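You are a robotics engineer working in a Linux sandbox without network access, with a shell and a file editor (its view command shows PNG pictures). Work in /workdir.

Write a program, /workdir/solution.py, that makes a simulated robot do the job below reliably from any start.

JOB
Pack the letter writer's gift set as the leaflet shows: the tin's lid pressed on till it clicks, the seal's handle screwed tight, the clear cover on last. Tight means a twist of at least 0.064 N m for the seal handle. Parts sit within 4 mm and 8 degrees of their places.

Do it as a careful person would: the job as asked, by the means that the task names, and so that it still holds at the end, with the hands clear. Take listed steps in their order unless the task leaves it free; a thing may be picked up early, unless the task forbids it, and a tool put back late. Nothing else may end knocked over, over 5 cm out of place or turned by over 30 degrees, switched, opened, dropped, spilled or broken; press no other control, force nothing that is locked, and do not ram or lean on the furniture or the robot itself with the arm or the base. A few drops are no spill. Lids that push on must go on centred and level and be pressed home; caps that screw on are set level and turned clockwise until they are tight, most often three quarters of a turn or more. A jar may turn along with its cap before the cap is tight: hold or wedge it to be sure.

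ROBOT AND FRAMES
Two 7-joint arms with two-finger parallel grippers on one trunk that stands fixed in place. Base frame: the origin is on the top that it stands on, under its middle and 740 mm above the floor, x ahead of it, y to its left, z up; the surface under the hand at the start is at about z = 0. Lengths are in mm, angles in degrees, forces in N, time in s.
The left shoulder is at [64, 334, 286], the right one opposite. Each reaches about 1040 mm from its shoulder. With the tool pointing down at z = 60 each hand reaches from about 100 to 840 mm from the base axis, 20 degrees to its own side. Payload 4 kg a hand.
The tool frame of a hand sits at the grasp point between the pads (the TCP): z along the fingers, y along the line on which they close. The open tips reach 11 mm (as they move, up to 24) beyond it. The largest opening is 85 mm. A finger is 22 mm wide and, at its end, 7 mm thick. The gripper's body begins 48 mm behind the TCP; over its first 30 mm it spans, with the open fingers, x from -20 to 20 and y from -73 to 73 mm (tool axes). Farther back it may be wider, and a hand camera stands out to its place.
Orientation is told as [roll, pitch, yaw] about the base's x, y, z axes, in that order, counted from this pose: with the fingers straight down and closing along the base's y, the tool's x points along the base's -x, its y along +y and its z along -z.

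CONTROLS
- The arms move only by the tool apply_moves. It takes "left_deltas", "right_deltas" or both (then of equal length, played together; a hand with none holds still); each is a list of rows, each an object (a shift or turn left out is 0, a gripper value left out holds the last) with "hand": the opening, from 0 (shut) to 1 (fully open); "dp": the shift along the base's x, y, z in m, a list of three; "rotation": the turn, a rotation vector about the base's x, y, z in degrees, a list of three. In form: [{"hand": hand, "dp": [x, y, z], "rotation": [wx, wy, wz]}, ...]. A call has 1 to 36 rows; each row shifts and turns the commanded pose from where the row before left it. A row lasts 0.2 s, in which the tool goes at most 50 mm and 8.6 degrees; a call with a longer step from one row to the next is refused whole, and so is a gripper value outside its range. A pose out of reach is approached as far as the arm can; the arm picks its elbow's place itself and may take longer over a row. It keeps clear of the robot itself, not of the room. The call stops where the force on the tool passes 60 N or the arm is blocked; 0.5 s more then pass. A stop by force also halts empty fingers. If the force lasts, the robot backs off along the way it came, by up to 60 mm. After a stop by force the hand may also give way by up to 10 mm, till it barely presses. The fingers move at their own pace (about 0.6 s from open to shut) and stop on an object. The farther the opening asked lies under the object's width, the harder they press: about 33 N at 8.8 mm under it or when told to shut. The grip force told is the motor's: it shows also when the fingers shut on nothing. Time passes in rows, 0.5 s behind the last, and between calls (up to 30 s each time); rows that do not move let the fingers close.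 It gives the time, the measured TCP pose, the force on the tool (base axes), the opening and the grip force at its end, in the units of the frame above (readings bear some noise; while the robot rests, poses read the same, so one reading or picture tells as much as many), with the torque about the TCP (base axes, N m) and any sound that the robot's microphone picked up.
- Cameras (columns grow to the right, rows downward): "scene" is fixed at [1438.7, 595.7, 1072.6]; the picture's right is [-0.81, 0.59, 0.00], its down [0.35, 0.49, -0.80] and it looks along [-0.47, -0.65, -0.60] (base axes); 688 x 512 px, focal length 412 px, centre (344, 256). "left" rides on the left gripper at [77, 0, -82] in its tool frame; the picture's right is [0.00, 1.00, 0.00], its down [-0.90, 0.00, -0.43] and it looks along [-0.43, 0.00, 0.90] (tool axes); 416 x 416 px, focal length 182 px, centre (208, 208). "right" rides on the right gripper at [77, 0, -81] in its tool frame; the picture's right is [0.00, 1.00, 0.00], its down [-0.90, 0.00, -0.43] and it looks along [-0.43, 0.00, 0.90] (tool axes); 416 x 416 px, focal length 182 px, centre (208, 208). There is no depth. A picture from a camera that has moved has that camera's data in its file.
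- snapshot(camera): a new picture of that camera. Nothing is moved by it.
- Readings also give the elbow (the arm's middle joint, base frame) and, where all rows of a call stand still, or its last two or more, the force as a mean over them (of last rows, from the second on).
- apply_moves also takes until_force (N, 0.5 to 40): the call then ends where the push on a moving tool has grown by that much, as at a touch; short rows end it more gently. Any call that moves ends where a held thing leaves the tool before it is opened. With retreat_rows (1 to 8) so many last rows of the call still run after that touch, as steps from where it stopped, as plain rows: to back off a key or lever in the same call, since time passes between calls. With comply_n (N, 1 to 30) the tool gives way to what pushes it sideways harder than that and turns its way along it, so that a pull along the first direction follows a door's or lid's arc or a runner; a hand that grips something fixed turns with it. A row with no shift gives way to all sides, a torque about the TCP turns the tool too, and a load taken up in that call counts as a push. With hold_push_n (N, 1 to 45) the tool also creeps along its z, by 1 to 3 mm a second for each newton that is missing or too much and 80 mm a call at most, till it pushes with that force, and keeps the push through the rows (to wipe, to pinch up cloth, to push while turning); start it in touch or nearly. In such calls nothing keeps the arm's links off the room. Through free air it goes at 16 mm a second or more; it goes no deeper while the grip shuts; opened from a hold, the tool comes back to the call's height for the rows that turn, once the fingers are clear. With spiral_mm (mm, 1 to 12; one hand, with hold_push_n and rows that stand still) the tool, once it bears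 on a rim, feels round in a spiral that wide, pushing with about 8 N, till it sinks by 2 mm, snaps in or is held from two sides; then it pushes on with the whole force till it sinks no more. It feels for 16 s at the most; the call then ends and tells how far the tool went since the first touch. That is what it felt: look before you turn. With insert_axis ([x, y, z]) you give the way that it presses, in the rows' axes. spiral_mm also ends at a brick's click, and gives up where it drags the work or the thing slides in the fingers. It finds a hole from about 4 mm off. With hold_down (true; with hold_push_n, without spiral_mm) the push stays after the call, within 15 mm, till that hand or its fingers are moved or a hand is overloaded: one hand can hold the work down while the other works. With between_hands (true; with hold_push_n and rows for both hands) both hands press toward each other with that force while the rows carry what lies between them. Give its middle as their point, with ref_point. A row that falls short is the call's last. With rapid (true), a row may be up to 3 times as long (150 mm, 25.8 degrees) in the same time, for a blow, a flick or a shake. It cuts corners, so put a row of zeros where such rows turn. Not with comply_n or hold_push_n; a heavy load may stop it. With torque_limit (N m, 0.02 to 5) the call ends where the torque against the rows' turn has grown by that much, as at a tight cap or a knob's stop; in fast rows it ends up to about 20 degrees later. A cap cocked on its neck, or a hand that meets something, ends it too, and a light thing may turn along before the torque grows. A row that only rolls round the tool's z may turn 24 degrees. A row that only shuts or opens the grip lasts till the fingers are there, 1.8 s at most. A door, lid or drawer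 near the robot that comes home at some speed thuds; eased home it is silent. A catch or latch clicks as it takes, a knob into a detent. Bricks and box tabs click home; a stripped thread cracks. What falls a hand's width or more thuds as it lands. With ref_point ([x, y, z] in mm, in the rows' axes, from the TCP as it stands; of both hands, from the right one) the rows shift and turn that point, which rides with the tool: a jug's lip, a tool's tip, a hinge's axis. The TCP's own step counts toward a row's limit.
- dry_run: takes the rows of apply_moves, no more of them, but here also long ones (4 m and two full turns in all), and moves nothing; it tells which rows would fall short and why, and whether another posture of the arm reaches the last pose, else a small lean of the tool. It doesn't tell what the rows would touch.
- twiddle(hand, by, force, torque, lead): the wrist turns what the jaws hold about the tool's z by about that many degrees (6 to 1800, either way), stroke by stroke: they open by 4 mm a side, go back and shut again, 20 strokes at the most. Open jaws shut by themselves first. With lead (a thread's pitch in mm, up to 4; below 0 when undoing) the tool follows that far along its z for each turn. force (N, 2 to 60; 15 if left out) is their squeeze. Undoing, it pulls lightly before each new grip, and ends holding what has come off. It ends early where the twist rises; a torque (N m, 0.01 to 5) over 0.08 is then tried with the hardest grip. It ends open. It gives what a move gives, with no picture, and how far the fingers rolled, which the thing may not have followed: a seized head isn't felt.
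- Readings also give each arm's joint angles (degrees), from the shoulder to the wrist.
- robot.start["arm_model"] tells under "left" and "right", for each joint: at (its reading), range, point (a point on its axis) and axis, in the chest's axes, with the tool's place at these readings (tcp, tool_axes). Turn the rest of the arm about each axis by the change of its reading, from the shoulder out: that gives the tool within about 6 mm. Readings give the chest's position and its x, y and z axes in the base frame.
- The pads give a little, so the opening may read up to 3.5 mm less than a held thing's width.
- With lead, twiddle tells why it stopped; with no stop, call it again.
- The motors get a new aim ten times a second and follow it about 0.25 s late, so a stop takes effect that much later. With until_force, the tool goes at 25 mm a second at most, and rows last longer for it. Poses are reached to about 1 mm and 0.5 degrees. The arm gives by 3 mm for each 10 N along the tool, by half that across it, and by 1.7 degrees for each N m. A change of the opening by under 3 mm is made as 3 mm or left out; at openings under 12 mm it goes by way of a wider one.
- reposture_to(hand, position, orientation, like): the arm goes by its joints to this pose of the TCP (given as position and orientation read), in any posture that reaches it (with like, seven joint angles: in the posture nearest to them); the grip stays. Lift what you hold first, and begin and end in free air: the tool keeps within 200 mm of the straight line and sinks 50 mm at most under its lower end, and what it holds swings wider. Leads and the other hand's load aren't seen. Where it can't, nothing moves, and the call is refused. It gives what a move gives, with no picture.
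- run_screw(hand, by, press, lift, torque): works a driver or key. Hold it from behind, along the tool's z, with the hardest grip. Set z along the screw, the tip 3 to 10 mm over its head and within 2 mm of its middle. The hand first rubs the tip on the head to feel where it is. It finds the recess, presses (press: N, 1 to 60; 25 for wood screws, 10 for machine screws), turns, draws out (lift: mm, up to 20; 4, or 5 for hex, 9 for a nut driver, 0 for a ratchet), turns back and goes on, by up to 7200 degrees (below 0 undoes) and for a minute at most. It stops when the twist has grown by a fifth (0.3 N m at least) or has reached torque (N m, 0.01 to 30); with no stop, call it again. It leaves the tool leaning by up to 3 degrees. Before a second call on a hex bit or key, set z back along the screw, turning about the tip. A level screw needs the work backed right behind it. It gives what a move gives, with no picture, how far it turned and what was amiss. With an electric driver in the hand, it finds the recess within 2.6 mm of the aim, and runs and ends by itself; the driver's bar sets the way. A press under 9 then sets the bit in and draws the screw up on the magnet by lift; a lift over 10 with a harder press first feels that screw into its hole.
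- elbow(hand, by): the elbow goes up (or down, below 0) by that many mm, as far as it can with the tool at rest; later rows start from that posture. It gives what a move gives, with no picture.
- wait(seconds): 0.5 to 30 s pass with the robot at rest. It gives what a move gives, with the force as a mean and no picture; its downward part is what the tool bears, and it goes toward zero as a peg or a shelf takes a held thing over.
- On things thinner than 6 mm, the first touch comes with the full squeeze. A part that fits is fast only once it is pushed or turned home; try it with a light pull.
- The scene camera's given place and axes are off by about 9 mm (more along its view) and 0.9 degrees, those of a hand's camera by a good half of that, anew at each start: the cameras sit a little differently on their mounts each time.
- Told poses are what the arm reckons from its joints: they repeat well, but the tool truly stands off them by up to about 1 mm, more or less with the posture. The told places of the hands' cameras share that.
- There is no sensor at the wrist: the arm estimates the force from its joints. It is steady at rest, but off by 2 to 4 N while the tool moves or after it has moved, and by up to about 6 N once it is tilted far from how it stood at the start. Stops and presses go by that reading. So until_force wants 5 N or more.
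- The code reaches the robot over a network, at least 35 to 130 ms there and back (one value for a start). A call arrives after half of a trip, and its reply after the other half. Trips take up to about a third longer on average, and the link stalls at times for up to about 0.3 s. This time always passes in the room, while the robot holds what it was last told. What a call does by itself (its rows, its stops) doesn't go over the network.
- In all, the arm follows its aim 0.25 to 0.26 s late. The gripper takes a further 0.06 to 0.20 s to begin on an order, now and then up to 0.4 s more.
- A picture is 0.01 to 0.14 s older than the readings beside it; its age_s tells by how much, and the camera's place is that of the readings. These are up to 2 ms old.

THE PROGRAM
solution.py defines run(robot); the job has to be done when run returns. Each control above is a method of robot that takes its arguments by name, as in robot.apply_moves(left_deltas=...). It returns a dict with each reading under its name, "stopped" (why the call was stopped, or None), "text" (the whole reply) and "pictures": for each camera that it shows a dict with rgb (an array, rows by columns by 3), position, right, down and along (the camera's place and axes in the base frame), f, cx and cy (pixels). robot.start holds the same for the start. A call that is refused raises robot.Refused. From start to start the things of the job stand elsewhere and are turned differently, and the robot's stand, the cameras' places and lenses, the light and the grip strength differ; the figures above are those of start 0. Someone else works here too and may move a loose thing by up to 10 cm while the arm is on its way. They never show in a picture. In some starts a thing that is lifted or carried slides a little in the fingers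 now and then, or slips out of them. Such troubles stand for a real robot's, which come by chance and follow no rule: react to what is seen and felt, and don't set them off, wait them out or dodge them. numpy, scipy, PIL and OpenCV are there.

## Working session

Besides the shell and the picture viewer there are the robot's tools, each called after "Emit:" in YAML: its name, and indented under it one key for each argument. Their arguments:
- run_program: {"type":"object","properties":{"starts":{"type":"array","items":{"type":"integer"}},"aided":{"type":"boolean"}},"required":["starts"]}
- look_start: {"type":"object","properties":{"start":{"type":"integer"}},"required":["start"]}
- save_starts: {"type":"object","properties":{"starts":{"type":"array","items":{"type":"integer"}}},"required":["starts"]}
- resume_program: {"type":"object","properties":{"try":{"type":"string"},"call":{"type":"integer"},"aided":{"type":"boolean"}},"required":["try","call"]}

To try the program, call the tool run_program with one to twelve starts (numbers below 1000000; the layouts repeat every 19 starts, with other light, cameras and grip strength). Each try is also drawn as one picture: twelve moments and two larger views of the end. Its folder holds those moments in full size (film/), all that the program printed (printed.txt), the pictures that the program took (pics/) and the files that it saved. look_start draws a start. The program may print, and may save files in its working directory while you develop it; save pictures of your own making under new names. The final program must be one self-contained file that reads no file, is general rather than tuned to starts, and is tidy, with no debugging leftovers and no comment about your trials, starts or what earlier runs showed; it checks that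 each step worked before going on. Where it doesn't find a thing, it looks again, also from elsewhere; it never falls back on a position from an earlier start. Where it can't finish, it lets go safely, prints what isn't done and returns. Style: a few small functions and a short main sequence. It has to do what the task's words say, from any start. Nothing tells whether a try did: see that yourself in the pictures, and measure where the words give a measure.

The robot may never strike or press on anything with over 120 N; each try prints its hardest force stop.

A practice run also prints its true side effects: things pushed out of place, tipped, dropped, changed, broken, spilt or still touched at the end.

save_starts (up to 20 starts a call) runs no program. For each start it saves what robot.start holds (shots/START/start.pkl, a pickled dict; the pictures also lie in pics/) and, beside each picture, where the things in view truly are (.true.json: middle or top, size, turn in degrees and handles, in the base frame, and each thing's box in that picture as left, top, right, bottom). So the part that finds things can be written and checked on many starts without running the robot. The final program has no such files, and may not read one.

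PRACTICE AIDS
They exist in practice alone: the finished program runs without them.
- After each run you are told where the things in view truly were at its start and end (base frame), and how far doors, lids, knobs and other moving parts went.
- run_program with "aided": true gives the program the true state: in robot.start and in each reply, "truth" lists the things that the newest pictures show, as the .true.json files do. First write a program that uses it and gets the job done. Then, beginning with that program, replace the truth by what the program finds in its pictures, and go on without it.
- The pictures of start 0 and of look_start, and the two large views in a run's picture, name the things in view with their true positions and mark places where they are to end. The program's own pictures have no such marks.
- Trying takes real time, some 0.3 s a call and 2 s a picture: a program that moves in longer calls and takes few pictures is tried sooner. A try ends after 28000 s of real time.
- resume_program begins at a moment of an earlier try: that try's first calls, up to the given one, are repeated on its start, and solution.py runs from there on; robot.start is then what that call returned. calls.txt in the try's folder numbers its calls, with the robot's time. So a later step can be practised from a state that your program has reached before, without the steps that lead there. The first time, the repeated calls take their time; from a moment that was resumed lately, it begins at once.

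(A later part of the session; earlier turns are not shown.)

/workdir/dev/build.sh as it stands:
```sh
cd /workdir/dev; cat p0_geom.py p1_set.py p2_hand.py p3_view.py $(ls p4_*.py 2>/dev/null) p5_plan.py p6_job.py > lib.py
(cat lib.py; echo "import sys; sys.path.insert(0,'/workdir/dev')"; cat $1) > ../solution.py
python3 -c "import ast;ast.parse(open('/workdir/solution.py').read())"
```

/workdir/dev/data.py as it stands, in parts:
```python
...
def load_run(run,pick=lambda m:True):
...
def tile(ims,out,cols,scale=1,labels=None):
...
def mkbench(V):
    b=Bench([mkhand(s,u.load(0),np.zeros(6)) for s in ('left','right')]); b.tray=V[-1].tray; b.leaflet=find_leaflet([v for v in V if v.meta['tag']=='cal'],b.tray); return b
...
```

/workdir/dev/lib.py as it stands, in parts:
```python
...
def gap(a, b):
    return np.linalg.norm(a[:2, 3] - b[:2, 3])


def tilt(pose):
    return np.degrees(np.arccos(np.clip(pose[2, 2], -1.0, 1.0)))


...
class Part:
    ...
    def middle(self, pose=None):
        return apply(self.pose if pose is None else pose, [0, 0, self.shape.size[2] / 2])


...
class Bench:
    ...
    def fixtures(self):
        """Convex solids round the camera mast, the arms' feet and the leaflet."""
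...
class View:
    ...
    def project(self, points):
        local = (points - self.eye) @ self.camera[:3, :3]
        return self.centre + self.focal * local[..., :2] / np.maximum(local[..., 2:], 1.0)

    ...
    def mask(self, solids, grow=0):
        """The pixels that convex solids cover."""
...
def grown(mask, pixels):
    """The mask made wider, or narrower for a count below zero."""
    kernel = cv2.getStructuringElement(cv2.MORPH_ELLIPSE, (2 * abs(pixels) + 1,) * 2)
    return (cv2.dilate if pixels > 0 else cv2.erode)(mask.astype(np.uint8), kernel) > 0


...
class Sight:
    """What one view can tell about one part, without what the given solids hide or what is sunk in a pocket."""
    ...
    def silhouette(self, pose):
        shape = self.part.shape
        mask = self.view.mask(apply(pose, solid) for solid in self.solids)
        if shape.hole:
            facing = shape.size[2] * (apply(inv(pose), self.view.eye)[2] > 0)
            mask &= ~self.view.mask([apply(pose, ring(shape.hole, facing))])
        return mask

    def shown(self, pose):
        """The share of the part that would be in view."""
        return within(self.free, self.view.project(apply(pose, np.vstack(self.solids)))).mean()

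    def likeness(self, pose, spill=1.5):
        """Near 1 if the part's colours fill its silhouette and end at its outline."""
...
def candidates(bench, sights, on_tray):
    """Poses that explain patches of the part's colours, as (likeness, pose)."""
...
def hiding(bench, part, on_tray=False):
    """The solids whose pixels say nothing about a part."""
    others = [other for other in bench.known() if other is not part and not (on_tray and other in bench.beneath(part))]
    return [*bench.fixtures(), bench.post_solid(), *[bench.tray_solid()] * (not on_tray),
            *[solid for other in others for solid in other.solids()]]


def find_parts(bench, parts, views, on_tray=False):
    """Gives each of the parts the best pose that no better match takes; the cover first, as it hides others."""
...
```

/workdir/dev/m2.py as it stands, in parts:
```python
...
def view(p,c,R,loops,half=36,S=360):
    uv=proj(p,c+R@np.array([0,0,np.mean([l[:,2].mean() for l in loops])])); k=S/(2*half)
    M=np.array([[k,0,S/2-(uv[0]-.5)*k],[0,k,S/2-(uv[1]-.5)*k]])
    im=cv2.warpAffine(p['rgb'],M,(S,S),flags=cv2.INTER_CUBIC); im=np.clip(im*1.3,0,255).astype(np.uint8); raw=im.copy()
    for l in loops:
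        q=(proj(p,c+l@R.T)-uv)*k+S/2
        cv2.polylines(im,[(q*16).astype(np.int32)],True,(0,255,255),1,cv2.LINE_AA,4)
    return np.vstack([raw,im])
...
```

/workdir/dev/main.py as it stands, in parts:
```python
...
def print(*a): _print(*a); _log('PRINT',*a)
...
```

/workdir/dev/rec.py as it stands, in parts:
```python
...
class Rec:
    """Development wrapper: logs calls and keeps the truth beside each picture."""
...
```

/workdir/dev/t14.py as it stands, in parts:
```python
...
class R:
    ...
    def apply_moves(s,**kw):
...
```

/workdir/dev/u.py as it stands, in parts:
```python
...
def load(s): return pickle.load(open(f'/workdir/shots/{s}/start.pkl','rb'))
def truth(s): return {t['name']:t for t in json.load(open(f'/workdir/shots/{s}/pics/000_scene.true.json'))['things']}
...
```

```bash
cd /workdir/dev; cat > t16.py <<'E'
from data import *
import sys
ims=[];lab=[]
for run in sys.argv[2:]:
    V=load_run(run,lambda m:m['tag'] in('cal','survey') and m['n']<45); b=mkbench(V); S=[v for v in V if v.meta['tag']=='survey']
    find_parts(b,b.parts[-1:],S)
    p=[p for p in b.parts if sys.argv[1] in p.name][0]; sights=[Sight(v,p,hiding(b,p)) for v in S]
    F=sorted(candidates(b,sights,False),key=lambda f:-f[0]); seen=[]
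    print(run,V[-1].meta['truth'][p.name]['centre'])
    for L,pose in F:
        if any(gap(pose,q)<20 for q in seen) or len(seen)>3: continue
        seen.append(pose); print('  ',round(L,2),p.middle(pose).round(0),round(tilt(pose)),[round(s.likeness(pose),2) for s in sights if s.shown(pose)>.6])
        for s in [s for s in sights if s.shown(pose)>.6][:2]:
            c=s.view.project(p.middle(pose)); im=cv2.getRectSubPix(s.view.rgb,(60,60),tuple(map(float,c))); m=cv2.getRectSubPix(s.silhouette(pose).astype(np.float32),(60,60),tuple(map(float,c)))
            im=cv2.resize(im,None,fx=3,fy=3,interpolation=cv2.INTER_CUBIC); m=cv2.resize(m,None,fx=3,fy=3)>.5; im[m&~grown(m,-1)]=(255,0,255); ims.append(im); lab.append(f'{run[-2:]} {L:.2f}')
tile(ims,'a.png',8,1,lab)
E
python3 t16.py "nib tin" 010_start7 010_start15 010_start0 009_start4 009_start9
```

```text
010_start7 [164.0, 99.0, 11.0]
   0.84 [  99. -183.   19.] 90 []
   0.84 [  99. -182.   19.] 90 []
   0.68 [164.  99.  11.] 0 [np.float64(0.64), np.float64(0.67), np.float64(0.72)]
   0.43 [273.  86.  11.] 0 [np.float64(0.51), np.float64(0.43), np.float64(0.33)]
010_start15 [575.0, -20.0, 11.0]
   0.71 [ 88. 149.  11.] 0 []
   0.6 [574. -19.  11.] 0 [np.float64(0.62), np.float64(0.73), np.float64(0.44)]
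   0.5 [598. 223.  11.] 0 [np.float64(0.53), np.float64(0.47)]
   0.35 [284.  93.  11.] 0 [np.float64(0.31), np.float64(0.33), np.float64(0.41)]
010_start0 [408.0, 197.0, 11.0]
   0.64 [104. 154.  11.] 0 [np.float64(0.64)]
   0.64 [408. 198.  11.] 0 [np.float64(0.68), np.float64(0.84), np.float64(0.62), np.float64(0.37), np.float64(0.67)]
   0.47 [635.  63.  11.] 0 [np.float64(0.52), np.float64(0.41), np.float64(0.4)]
   0.44 [352. 390.  11.] 0 [np.float64(0.5), np.float64(0.39), np.float64(0.37), np.float64(0.53), np.float64(0.41)]
009_start4 [323.0, 12.0, 11.0]
   0.76 [323.  13.  11.] 0 [np.float64(0.68), np.float64(0.69), np.float64(0.82), np.float64(0.83)]
   0.7 [ 141. -258.   19.] 90 []
   0.69 [ 140. -257.   19.] 90 [np.float64(0.77)]
   0.56 [89.  8. 11.] 0 [np.float64(0.56), np.float64(0.59), np.float64(0.53)]
009_start9 [478.0, 86.0, 11.0]
   0.82 [ 148. -232.   19.] 90 []
   0.82 [ 147. -233.   19.] 90 []
   0.69 [478.  86.  11.] 0 [np.float64(0.55), np.float64(0.73), np.float64(0.76), np.float64(0.73)]
   0.49 [309.  87.  11.] 0 [np.float64(0.51), np.float64(0.46), np.float64(0.5), np.float64(0.48)]
```

View /workdir/pics/a.png

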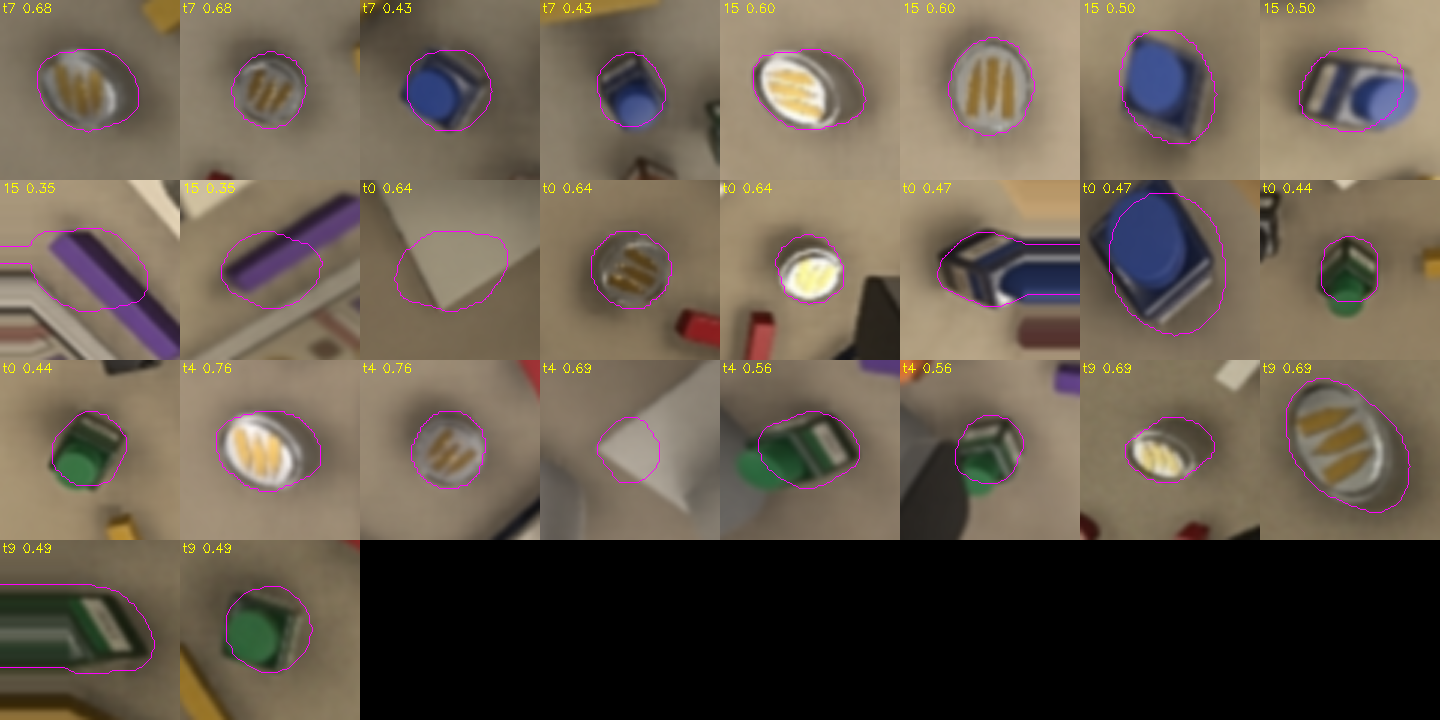

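```bash
cd /workdir/dev; cat > t17.py <<'E'
from data import *
import sys
ims=[]
for run in sys.argv[1:]:
    V=load_run(run,lambda m:m['tag'] in('cal','survey') and m['n']<45); b=mkbench(V); S=[v for v in V if v.meta['tag']=='survey']
    for v in (S[0],S[2],S[4]):
        im=v.rgb.copy(); m=v.mask(b.fixtures()); im[m&~grown(m,-1)]=(255,0,255); ims.append(im[:330])
tile(ims,'a.png',3,1.2)
E
python3 t17.py 010_start7 010_start15 010_start0
```

```text
(no output)
```

View /workdir/pics/a.png

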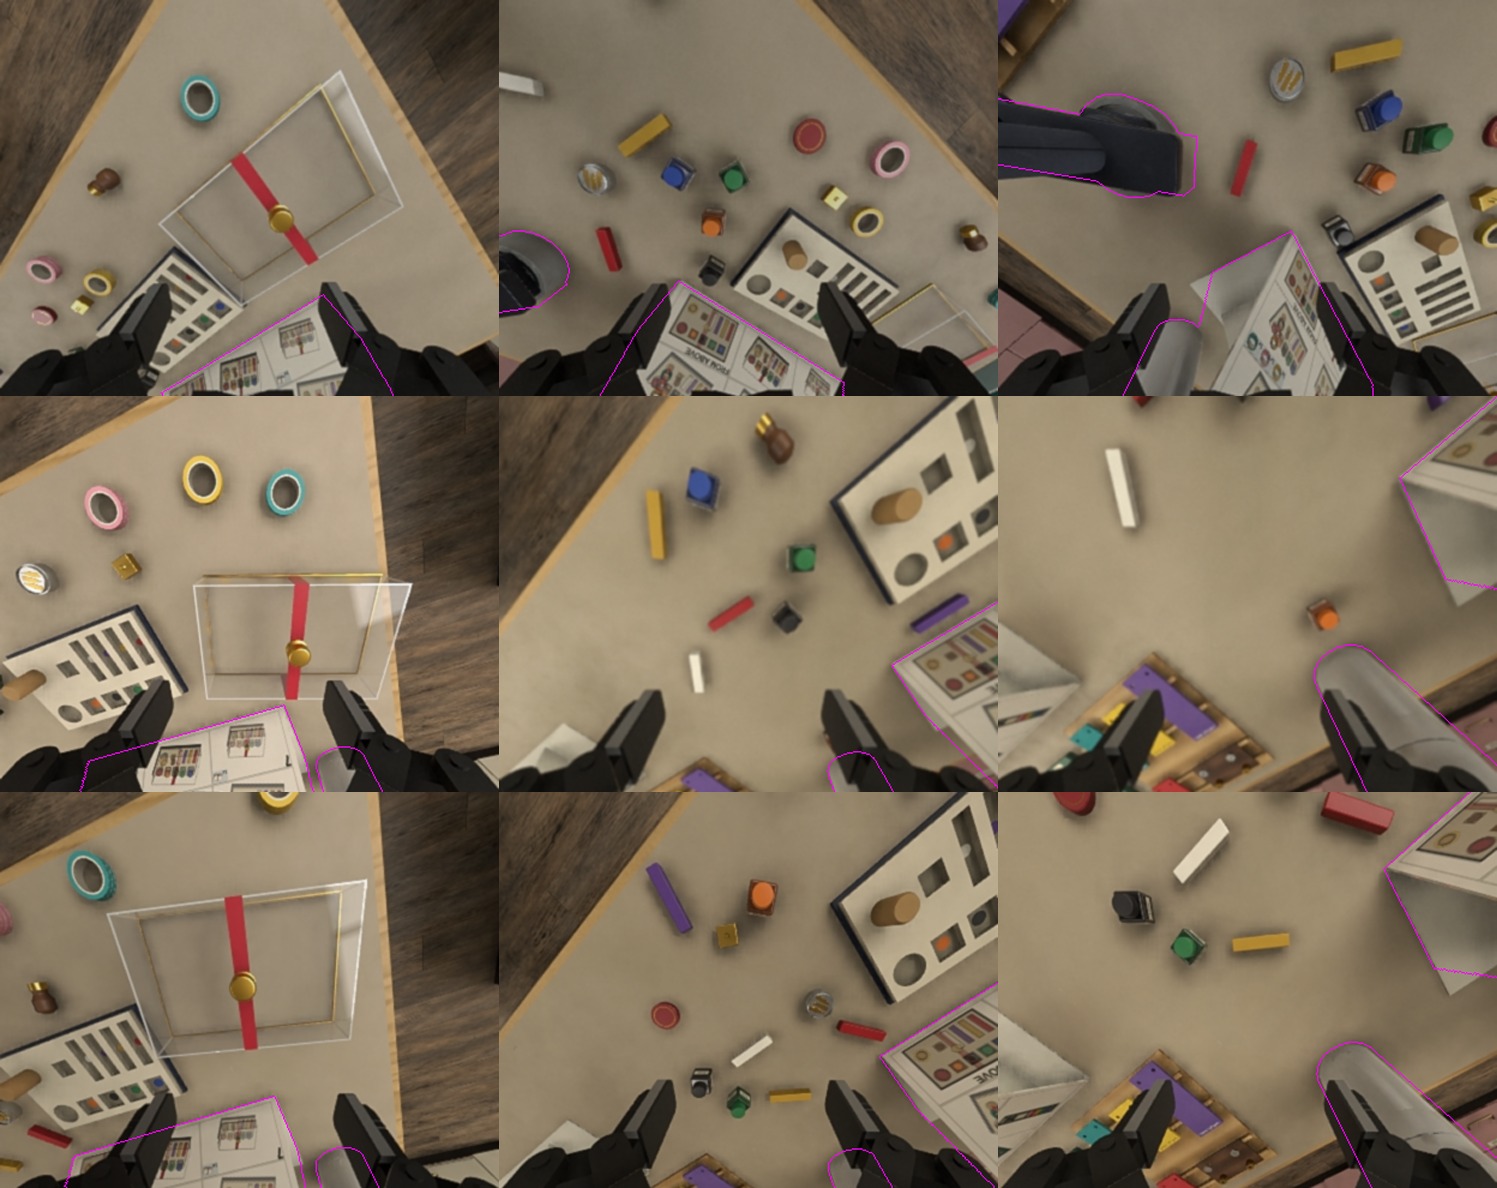

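```bash
cd /workdir/runs; grep -n -B1 -A2 twiddle 010_start0/calls.txt | cut -c1-200; grep -n -B7 "fell short" 010_start7/log.txt | cut -c1-260
cat > /workdir/dev/x2.py <<'E'

import rec as _rec
def run(robot):
    r=_rec.Rec(robot); rep=r.wait(seconds=0.5); side='left'
    def show(tag):
        rep=r.wait(seconds=0.5); r.snapshot(camera=side)
        print(tag,rep[side+'_orientation'][2],'M',rep[side+'_moment'],'handle',r.truth['seal handle']['yaw'],'die',r.truth['seal die']['yaw'],'stick',r.truth['red wax stick']['yaw'],flush=True)
    show('open')
    r.apply_moves(left_deltas=[{'hand':0.15}]); show('shut')
    for k in range(8): r.apply_moves(left_deltas=[{'rotation':[0,0,-1.0]}]); show('cw')
    r.apply_moves(left_deltas=[{'hand':0.42}]); show('open'); r.apply_moves(left_deltas=[{'hand':0.15}]); show('shut')
    for k in range(14): r.apply_moves(left_deltas=[{'rotation':[0,0,1.0]}]); show('ccw')
E
cd /workdir/dev; sh build.sh x2.py
```

```text
381-381 407.3 s apply_moves
382:382 470.8 s twiddle
383:383 495.8 s twiddle
384:384 507.0 s twiddle
385-385 508.0 s apply_moves
386-386 508.9 s apply_moves
540-#220 snap 76 right close
541-   close teal tape roll ([-0.5, -0.3, -0.5, 0.0], 0)
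542-   dry right every row is in reach 0.6
543-PLAN teal tape roll right w 42 direct True [-153.   15.   -0.] [ 762.8 -219.6   27.5]
544-   dry right every row is in reach 0.2
545-#221 [451|712] apply right n=4  p=[765.3, -219.3, 51.9] o=[0.0, 15.3, -153.4] F=[-0.7, -0.3, 0.5] op=52.3 g=0.1 q=[4, 60, -7, 59, 2, 47, 19] 
546-#222 [451|713] apply right n=1  p=[760.5, -220.1, 43.5] o=[-0.1, 14.9, -153.4] F=[-0.6, 0.4, 0.7] op=52.3 g=0.1 q=[3, 60, -7, 61, 2, 46, 19] 
547:PRINT teal tape roll: the right hand did not get there (it fell short)
--
554-#226 snap 77 right close
555-   close teal tape roll ([-0.8, 0.1, -0.5, 0.0], 0)
556-   dry right every row is in reach 0.7
557-PLAN teal tape roll right w 42 direct True [-153.   15.    0.] [ 762.6 -219.3   27.5]
558-   dry right every row is in reach 0.2
559-#227 [457|723] apply right n=4  p=[764.6, -218.6, 51.4] o=[0.3, 15.1, -153.2] F=[-1.4, 0.5, 0.6] op=52.3 g=0.1 q=[4, 60, -7, 59, 2, 47, 19] 
560-#228 [458|724] apply right n=1  p=[760.9, -220.1, 43.9] o=[-0.4, 14.9, -152.8] F=[-1.0, -0.3, -0.4] op=52.3 g=0.0 q=[3, 60, -8, 60, 2, 46, 20] 
561:PRINT teal tape roll: the right hand did not get there (it fell short)
```

Emit:
resume_program:
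  try: "010_start0"
  call: 384
  aided: true

```text
start 0: the program ran to its end; ended at 557 s after 78 calls; force stops 0; side effects: gift set handle is still touched; picture: runs/011_start0/film.png
truly, at the start (base frame, mm): small blue ink bottle middle [633.0, 68.0, 23.0], turned -15.0 degrees; small green ink bottle middle [354.0, 390.0, 23.0], turned 98.0 degrees; small black ink bottle middle [422.0, 408.0, 23.0], turned -40.0 degrees; small orange ink bottle middle [554.0, 182.0, 23.0], turned -139.0 degrees; red wax stick middle [332.0, 170.0, 8.0], turned -54.0 degrees; gold wax stick middle [302.0, 320.0, 8.0], turned 145.0 degrees; purple wax stick middle [621.0, 262.0, 8.0], turned 76.0 degrees; white wax stick middle [411.0, 315.0, 8.0], turned 179.0 degrees; teal tape roll middle [637.0, -156.0, 8.0], turned 34.0 degrees; pink tape roll middle [648.0, -18.0, 8.0], turned 13.0 degrees; yellow tape roll middle [640.0, -367.0, 8.0], turned -36.0 degrees; nib tin middle [408.0, 197.0, 11.0], turned 114.0 degrees; seal die middle [552.0, 236.0, 12.0], turned 58.0 degrees; clear cover middle [485.0, -276.0, 46.0], turned 77.0 degrees; tin lid middle [533.0, 375.0, 5.0], turned -115.0 degrees; seal handle middle [548.0, -12.0, 12.0], turned -15.0 degrees
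truly, at the end (base frame, mm): small blue ink bottle middle [366.0, -77.0, 35.0], turned -7.0 degrees; small green ink bottle middle [371.0, -35.0, 35.0], turned -7.0 degrees; small black ink bottle middle [375.0, 7.0, 35.0], turned -96.0 degrees; small orange ink bottle middle [380.0, 49.0, 35.0], turned 174.0 degrees; red wax stick middle [439.0, -94.0, 20.0], turned -96.0 degrees; gold wax stick middle [443.0, -66.0, 20.0], turned 84.0 degrees; purple wax stick middle [446.0, -36.0, 20.0], turned 84.0 degrees; white wax stick middle [449.0, -9.0, 20.0], turned -97.0 degrees; teal tape roll middle [637.0, -156.0, 8.0], turned 34.0 degrees; pink tape roll middle [648.0, -18.0, 8.0], turned 13.0 degrees; yellow tape roll middle [640.0, -367.0, 8.0], turned -36.0 degrees; nib tin middle [385.0, 96.0, 23.0], turned 77.0 degrees; seal die middle [453.0, 31.0, 24.0], turned -2.0 degrees; clear cover middle [485.0, -276.0, 46.0], turned 77.0 degrees; tin lid middle [533.0, 375.0, 5.0], turned -115.0 degrees; seal handle middle [453.0, 31.0, 49.0], turned 93.0 degrees
open 10.0 M [0.23, -0.17, 0.14] handle 87.0 die -6.0 stick -93.0
shut 10.0 M [0.22, -0.14, 0.14] handle 87.0 die -6.0 stick -93.0
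cw 9.2 M [0.09, -0.13, 0.08] handle 86.0 die -7.0 stick -93.0
cw 8.2 M [0.14, -0.12, 0.07] handle 85.0 die -8.0 stick -93.0
cw 7.7 M [0.15, -0.13, 0.38] handle 85.0 die -8.0 stick -93.0
cw 6.8 M [0.13, -0.16, 0.36] handle 85.0 die -8.0 stick -93.0
cw 5.6 M [0.08, -0.21, 0.38] handle 84.0 die -9.0 stick -94.0
cw 4.6 M [0.17, -0.17, 0.45] handle 84.0 die -10.0 stick -94.0
cw 3.4 M [0.21, -0.24, 0.25] handle 82.0 die -11.0 stick -96.0
cw 2.5 M [0.09, -0.43, 0.26] handle 82.0 die -12.0 stick -96.0
open 2.0 M [0.12, -0.3, 0.02] handle 82.0 die -12.0 stick -96.0
shut 2.0 M [0.1, -0.3, 0.02] handle 82.0 die -11.0 stick -96.0
ccw 3.0 M [0.12, -0.19, 0.06] handle 83.0 die -10.0 stick -96.0
ccw 4.0 M [0.01, -0.3, 0.06] handle 84.0 die -10.0 stick -96.0
ccw 5.0 M [0.04, -0.26, 0.05] handle 85.0 die -9.0 stick -96.0
ccw 6.0 M [0.18, -0.12, 0.08] handle 86.0 die -8.0 stick -96.0
ccw 7.0 M [0.16, -0.22, 0.03] handle 87.0 die -7.0 stick -96.0
ccw 8.0 M [0.22, -0.21, -0.04] handle 88.0 die -6.0 stick -96.0
ccw 9.0 M [0.3, -0.29, -0.08] handle 89.0 die -5.0 stick -96.0
ccw 10.0 M [0.27, -0.42, -0.12] handle 90.0 die -4.0 stick -96.0
ccw 11.0 M [0.26, -0.45, -0.09] handle 91.0 die -3.0 stick -96.0
ccw 11.9 M [0.22, -0.37, -0.04] handle 91.0 die -2.0 stick -96.0
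ccw 12.7 M [0.19, -0.39, -0.06] handle 92.0 die -2.0 stick -96.0
ccw 13.8 M [0.12, -0.44, -0.09] handle 92.0 die -2.0 stick -96.0
ccw 14.6 M [0.07, -0.39, -0.12] handle 92.0 die -2.0 stick -96.0
ccw 15.7 M [0.08, -0.29, -0.12] handle 93.0 die -2.0 stick -96.0
```

```bash
cat > /workdir/dev/x2.py <<'E'

import rec as _rec
def run(robot):
    r=_rec.Rec(robot); rep=r.wait(seconds=0.5); side='left'
    def show(tag):
        rep=r.wait(seconds=0.5); r.snapshot(camera=side)
        print(tag,rep[side+'_orientation'][2],'M',rep[side+'_moment'][2],'handle',r.truth['seal handle']['yaw'],'die',r.truth['seal die']['yaw'],'stick',r.truth['red wax stick']['centre'][:2],flush=True)
    show('open')
    for f,t in ((10,0.08),(10,0.08),(10,0.08),(10,0.09),(10,0.1),(20,0.1)):
        rep=r.twiddle(hand=side,by=1440,force=f,torque=t,lead=1.0); show(f'{f} {t} '+' | '.join(l for l in rep['text'].split('\n') if not l.startswith(('left','right','chest','clock'))))
E
cd /workdir/dev; sh build.sh x2.py
```

```text
(no output)
```

Emit:
resume_program:
  try: "010_start0"
  call: 382
  aided: true

```text
start 0: the program ran to its end; ended at 560 s after 21 calls; force stops 0; side effects: none; picture: runs/012_start0/film.png
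truly, at the start (base frame, mm): small blue ink bottle middle [633.0, 68.0, 23.0], turned -15.0 degrees; small green ink bottle middle [354.0, 390.0, 23.0], turned 98.0 degrees; small black ink bottle middle [422.0, 408.0, 23.0], turned -40.0 degrees; small orange ink bottle middle [554.0, 182.0, 23.0], turned -139.0 degrees; red wax stick middle [332.0, 170.0, 8.0], turned -54.0 degrees; gold wax stick middle [302.0, 320.0, 8.0], turned 145.0 degrees; purple wax stick middle [621.0, 262.0, 8.0], turned 76.0 degrees; white wax stick middle [411.0, 315.0, 8.0], turned 179.0 degrees; teal tape roll middle [637.0, -156.0, 8.0], turned 34.0 degrees; pink tape roll middle [648.0, -18.0, 8.0], turned 13.0 degrees; yellow tape roll middle [640.0, -367.0, 8.0], turned -36.0 degrees; nib tin middle [408.0, 197.0, 11.0], turned 114.0 degrees; seal die middle [552.0, 236.0, 12.0], turned 58.0 degrees; clear cover middle [485.0, -276.0, 46.0], turned 77.0 degrees; tin lid middle [533.0, 375.0, 5.0], turned -115.0 degrees; seal handle middle [548.0, -12.0, 12.0], turned -15.0 degrees
truly, at the end (base frame, mm): small blue ink bottle middle [322.0, -19.0, 35.0], turned -37.0 degrees; small green ink bottle middle [348.0, 14.0, 35.0], turned -37.0 degrees; small black ink bottle middle [372.0, 48.0, 35.0], turned -127.0 degrees; small orange ink bottle middle [398.0, 82.0, 35.0], turned 144.0 degrees; red wax stick middle [377.0, -71.0, 20.0], turned -127.0 degrees; gold wax stick middle [394.0, -49.0, 20.0], turned 54.0 degrees; purple wax stick middle [412.0, -25.0, 20.0], turned 54.0 degrees; white wax stick middle [429.0, -3.0, 20.0], turned -127.0 degrees; teal tape roll middle [637.0, -156.0, 8.0], turned 34.0 degrees; pink tape roll middle [648.0, -18.0, 8.0], turned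 13.0 degrees; yellow tape roll middle [640.0, -367.0, 8.0], turned -36.0 degrees; nib tin middle [425.0, 121.0, 23.0], turned 47.0 degrees; seal die middle [452.0, 30.0, 24.0], turned -38.0 degrees; clear cover middle [485.0, -276.0, 46.0], turned 77.0 degrees; tin lid middle [533.0, 375.0, 5.0], turned -115.0 degrees; seal handle middle [452.0, 30.0, 49.0], turned 55.0 degrees
open -60.0 M -0.05 handle -115.0 die -4.0 stick [454.0, -95.0]
10 0.08 fingers rolled: 144.0 | strokes: 3 | stopped: the twist at the wrist rose to the torque asked for 27.1 M 0.06 handle 93.0 die -1.0 stick [454.0, -95.0]
10 0.08 fingers rolled: 2.0 | strokes: 2 | stopped: the twist at the wrist rose to the torque asked for 16.7 M 0.15 handle 92.0 die -1.0 stick [454.0, -95.0]
10 0.08 fingers rolled: 2.0 | strokes: 2 | stopped: the twist at the wrist rose to the torque asked for 8.5 M -0.14 handle 87.0 die -7.0 stick [442.0, -95.0]
10 0.09 fingers rolled: 2.0 | strokes: 2 | stopped: the twist at the wrist rose to the torque asked for -1.6 M 0.11 handle 76.0 die -17.0 stick [419.0, -92.0]
10 0.1 fingers rolled: 3.0 | strokes: 2 | stopped: the twist at the wrist rose to the torque asked for -12.0 M 0.15 handle 65.0 die -28.0 stick [396.0, -83.0]
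20 0.1 fingers rolled: 2.0 | strokes: 2 | stopped: the twist at the wrist rose to the torque asked for -21.5 M 0.04 handle 55.0 die -38.0 stick [377.0, -71.0]
```

```bash
cd /workdir/runs; grep -h twidd 008*/log.txt 009*/log.txt | sed 's/p=.*q=\[[^]]*\]//' | cut -c1-260; cd /workdir/dev; python3 - <<'E'
from data import *
for run in ('008','009_start4','009_start9','009_start15'):
    m=pickle.load(open(glob.glob(f'/workdir/runs/{run}*')[0]+'/meta.pkl','rb'))
    seq=[(x['truth']['red wax stick']['yaw'],x['truth']['seal die']['yaw'],x['truth']['seal handle']['yaw'],x['truth']['seal handle']['centre'][2]) for x in m if 'seal handle' in x['truth'] and 'red wax stick' in x['truth']]
    k=[i for i,s in enumerate(seq) if s[3]==49]
    print(run,seq[k[0]-1:k[0]+1] if k else None)
E
grep -n "twiddle" /workdir/runs/010_start0/calls.txt | head -2; python3 - <<'E'
import pickle
m=pickle.load(open('/workdir/runs/012_start0/meta.pkl','rb'))
print(m[1]['rep'].keys())
E
```

```text
#245 [326|488] twidd left n=0 {'by': 720, 'force': 20, 'torque': 0.1, 'lead': 1.0}  fingers rolled: 720.0 | strokes: 5
   TRUTH twiddle seal handle [451.0, 29.0, 50.0] 60.0 0 [29.0, 70.0]
#247 [364|541] twidd left n=0 {'by': 720, 'force': 20, 'torque': 0.1, 'lead': 1.0}  fingers rolled: 352.0 | strokes: 4 | stopped: the twist at the wrist rose to the torque asked for
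   TRUTH twiddle seal handle [451.0, 29.0, 49.0] 59.0 0 [28.0, 69.0]
#249 [376|559] twidd left n=0 {'by': 720, 'force': 20, 'torque': 0.1, 'lead': 1.0}  fingers rolled: 2.0 | strokes: 2 | stopped: the twist at the wrist rose to the torque asked for
   TRUTH twiddle seal handle [451.0, 30.0, 49.0] 57.0 0 [28.0, 69.0]
#282 [394|768] twidd left n=0 {'by': 1440, 'force': 20, 'torque': 0.1, 'lead': 1.0}  fingers rolled: 930.0 | strokes: 6
   TRUTH twiddle seal handle [451.0, 31.0, 49.0] -119.0 0 [29.0, 70.0] 
#284 [419|824] twidd left n=0 {'by': 1440, 'force': 20, 'torque': 0.1, 'lead': 1.0}  fingers rolled: 144.0 | strokes: 3 | stopped: the twist at the wrist rose to the torque asked for
   TRUTH twiddle seal handle [452.0, 31.0, 49.0] 87.0 0 [28.0, 69.0] 
#248 [344|669] twidd left n=0 {'by': 1440, 'force': 20, 'torque': 0.1, 'lead': 1.0}  fingers rolled: 920.0 | strokes: 6
   TRUTH twiddle seal handle [440.0, -85.0, 49.0] -4.0 0 [29.0, 70.0] 
#250 [370|732] twidd left n=0 {'by': 1440, 'force': 20, 'torque': 0.1, 'lead': 1.0}  fingers rolled: 150.0 | strokes: 3 | stopped: the twist at the wrist rose to the torque asked for
   TRUTH twiddle seal handle [440.0, -84.0, 49.0] -168.0 0 [28.0, 69.0] 
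#239 [348|652] twidd left n=0 {'by': 1440, 'force': 20, 'torque': 0.1, 'lead': 1.0}  fingers rolled: 920.0 | strokes: 6
   TRUTH twiddle seal handle [441.0, -85.0, 49.0] -155.0 0 [29.0, 70.0] 
#241 [374|711] twidd left n=0 {'by': 1440, 'force': 20, 'torque': 0.1, 'lead': 1.0}  fingers rolled: 151.0 | strokes: 3 | stopped: the twist at the wrist rose to the torque asked for
   TRUTH twiddle seal handle [441.0, -84.0, 49.0] 43.0 0 [28.0, 69.0] 
008 [(-90.0, -2.0, 60.0, 50.0), (-90.0, -1.0, 59.0, 49.0)]
009_start4 [(135.0, 135.0, -165.0, 52.0), (135.0, 132.0, -4.0, 49.0)]
009_start9 [(135.0, 135.0, 45.0, 52.0), (135.0, 131.0, -155.0, 49.0)]
009_start15 [(-91.0, -179.0, 90.0, 52.0), (-91.0, 176.0, -119.0, 49.0)]
382:382 470.8 s twiddle
383:383 495.8 s twiddle
dict_keys(['stopped', 'clock', 'left_position', 'left_orientation', 'left_wrist_force', 'left_mean force', 'left_moment', 'left_opening', 'left_gripper_force', 'left_joint angles', 'left_elbow', 'right_position', 'right_orientation', 'right_wrist_force', 'right_mean force', 'right_moment', 'right_opening', 'right_gripper_force', 'right_joint angles', 'right_elbow', 'chest position', 'chest axes'])
```

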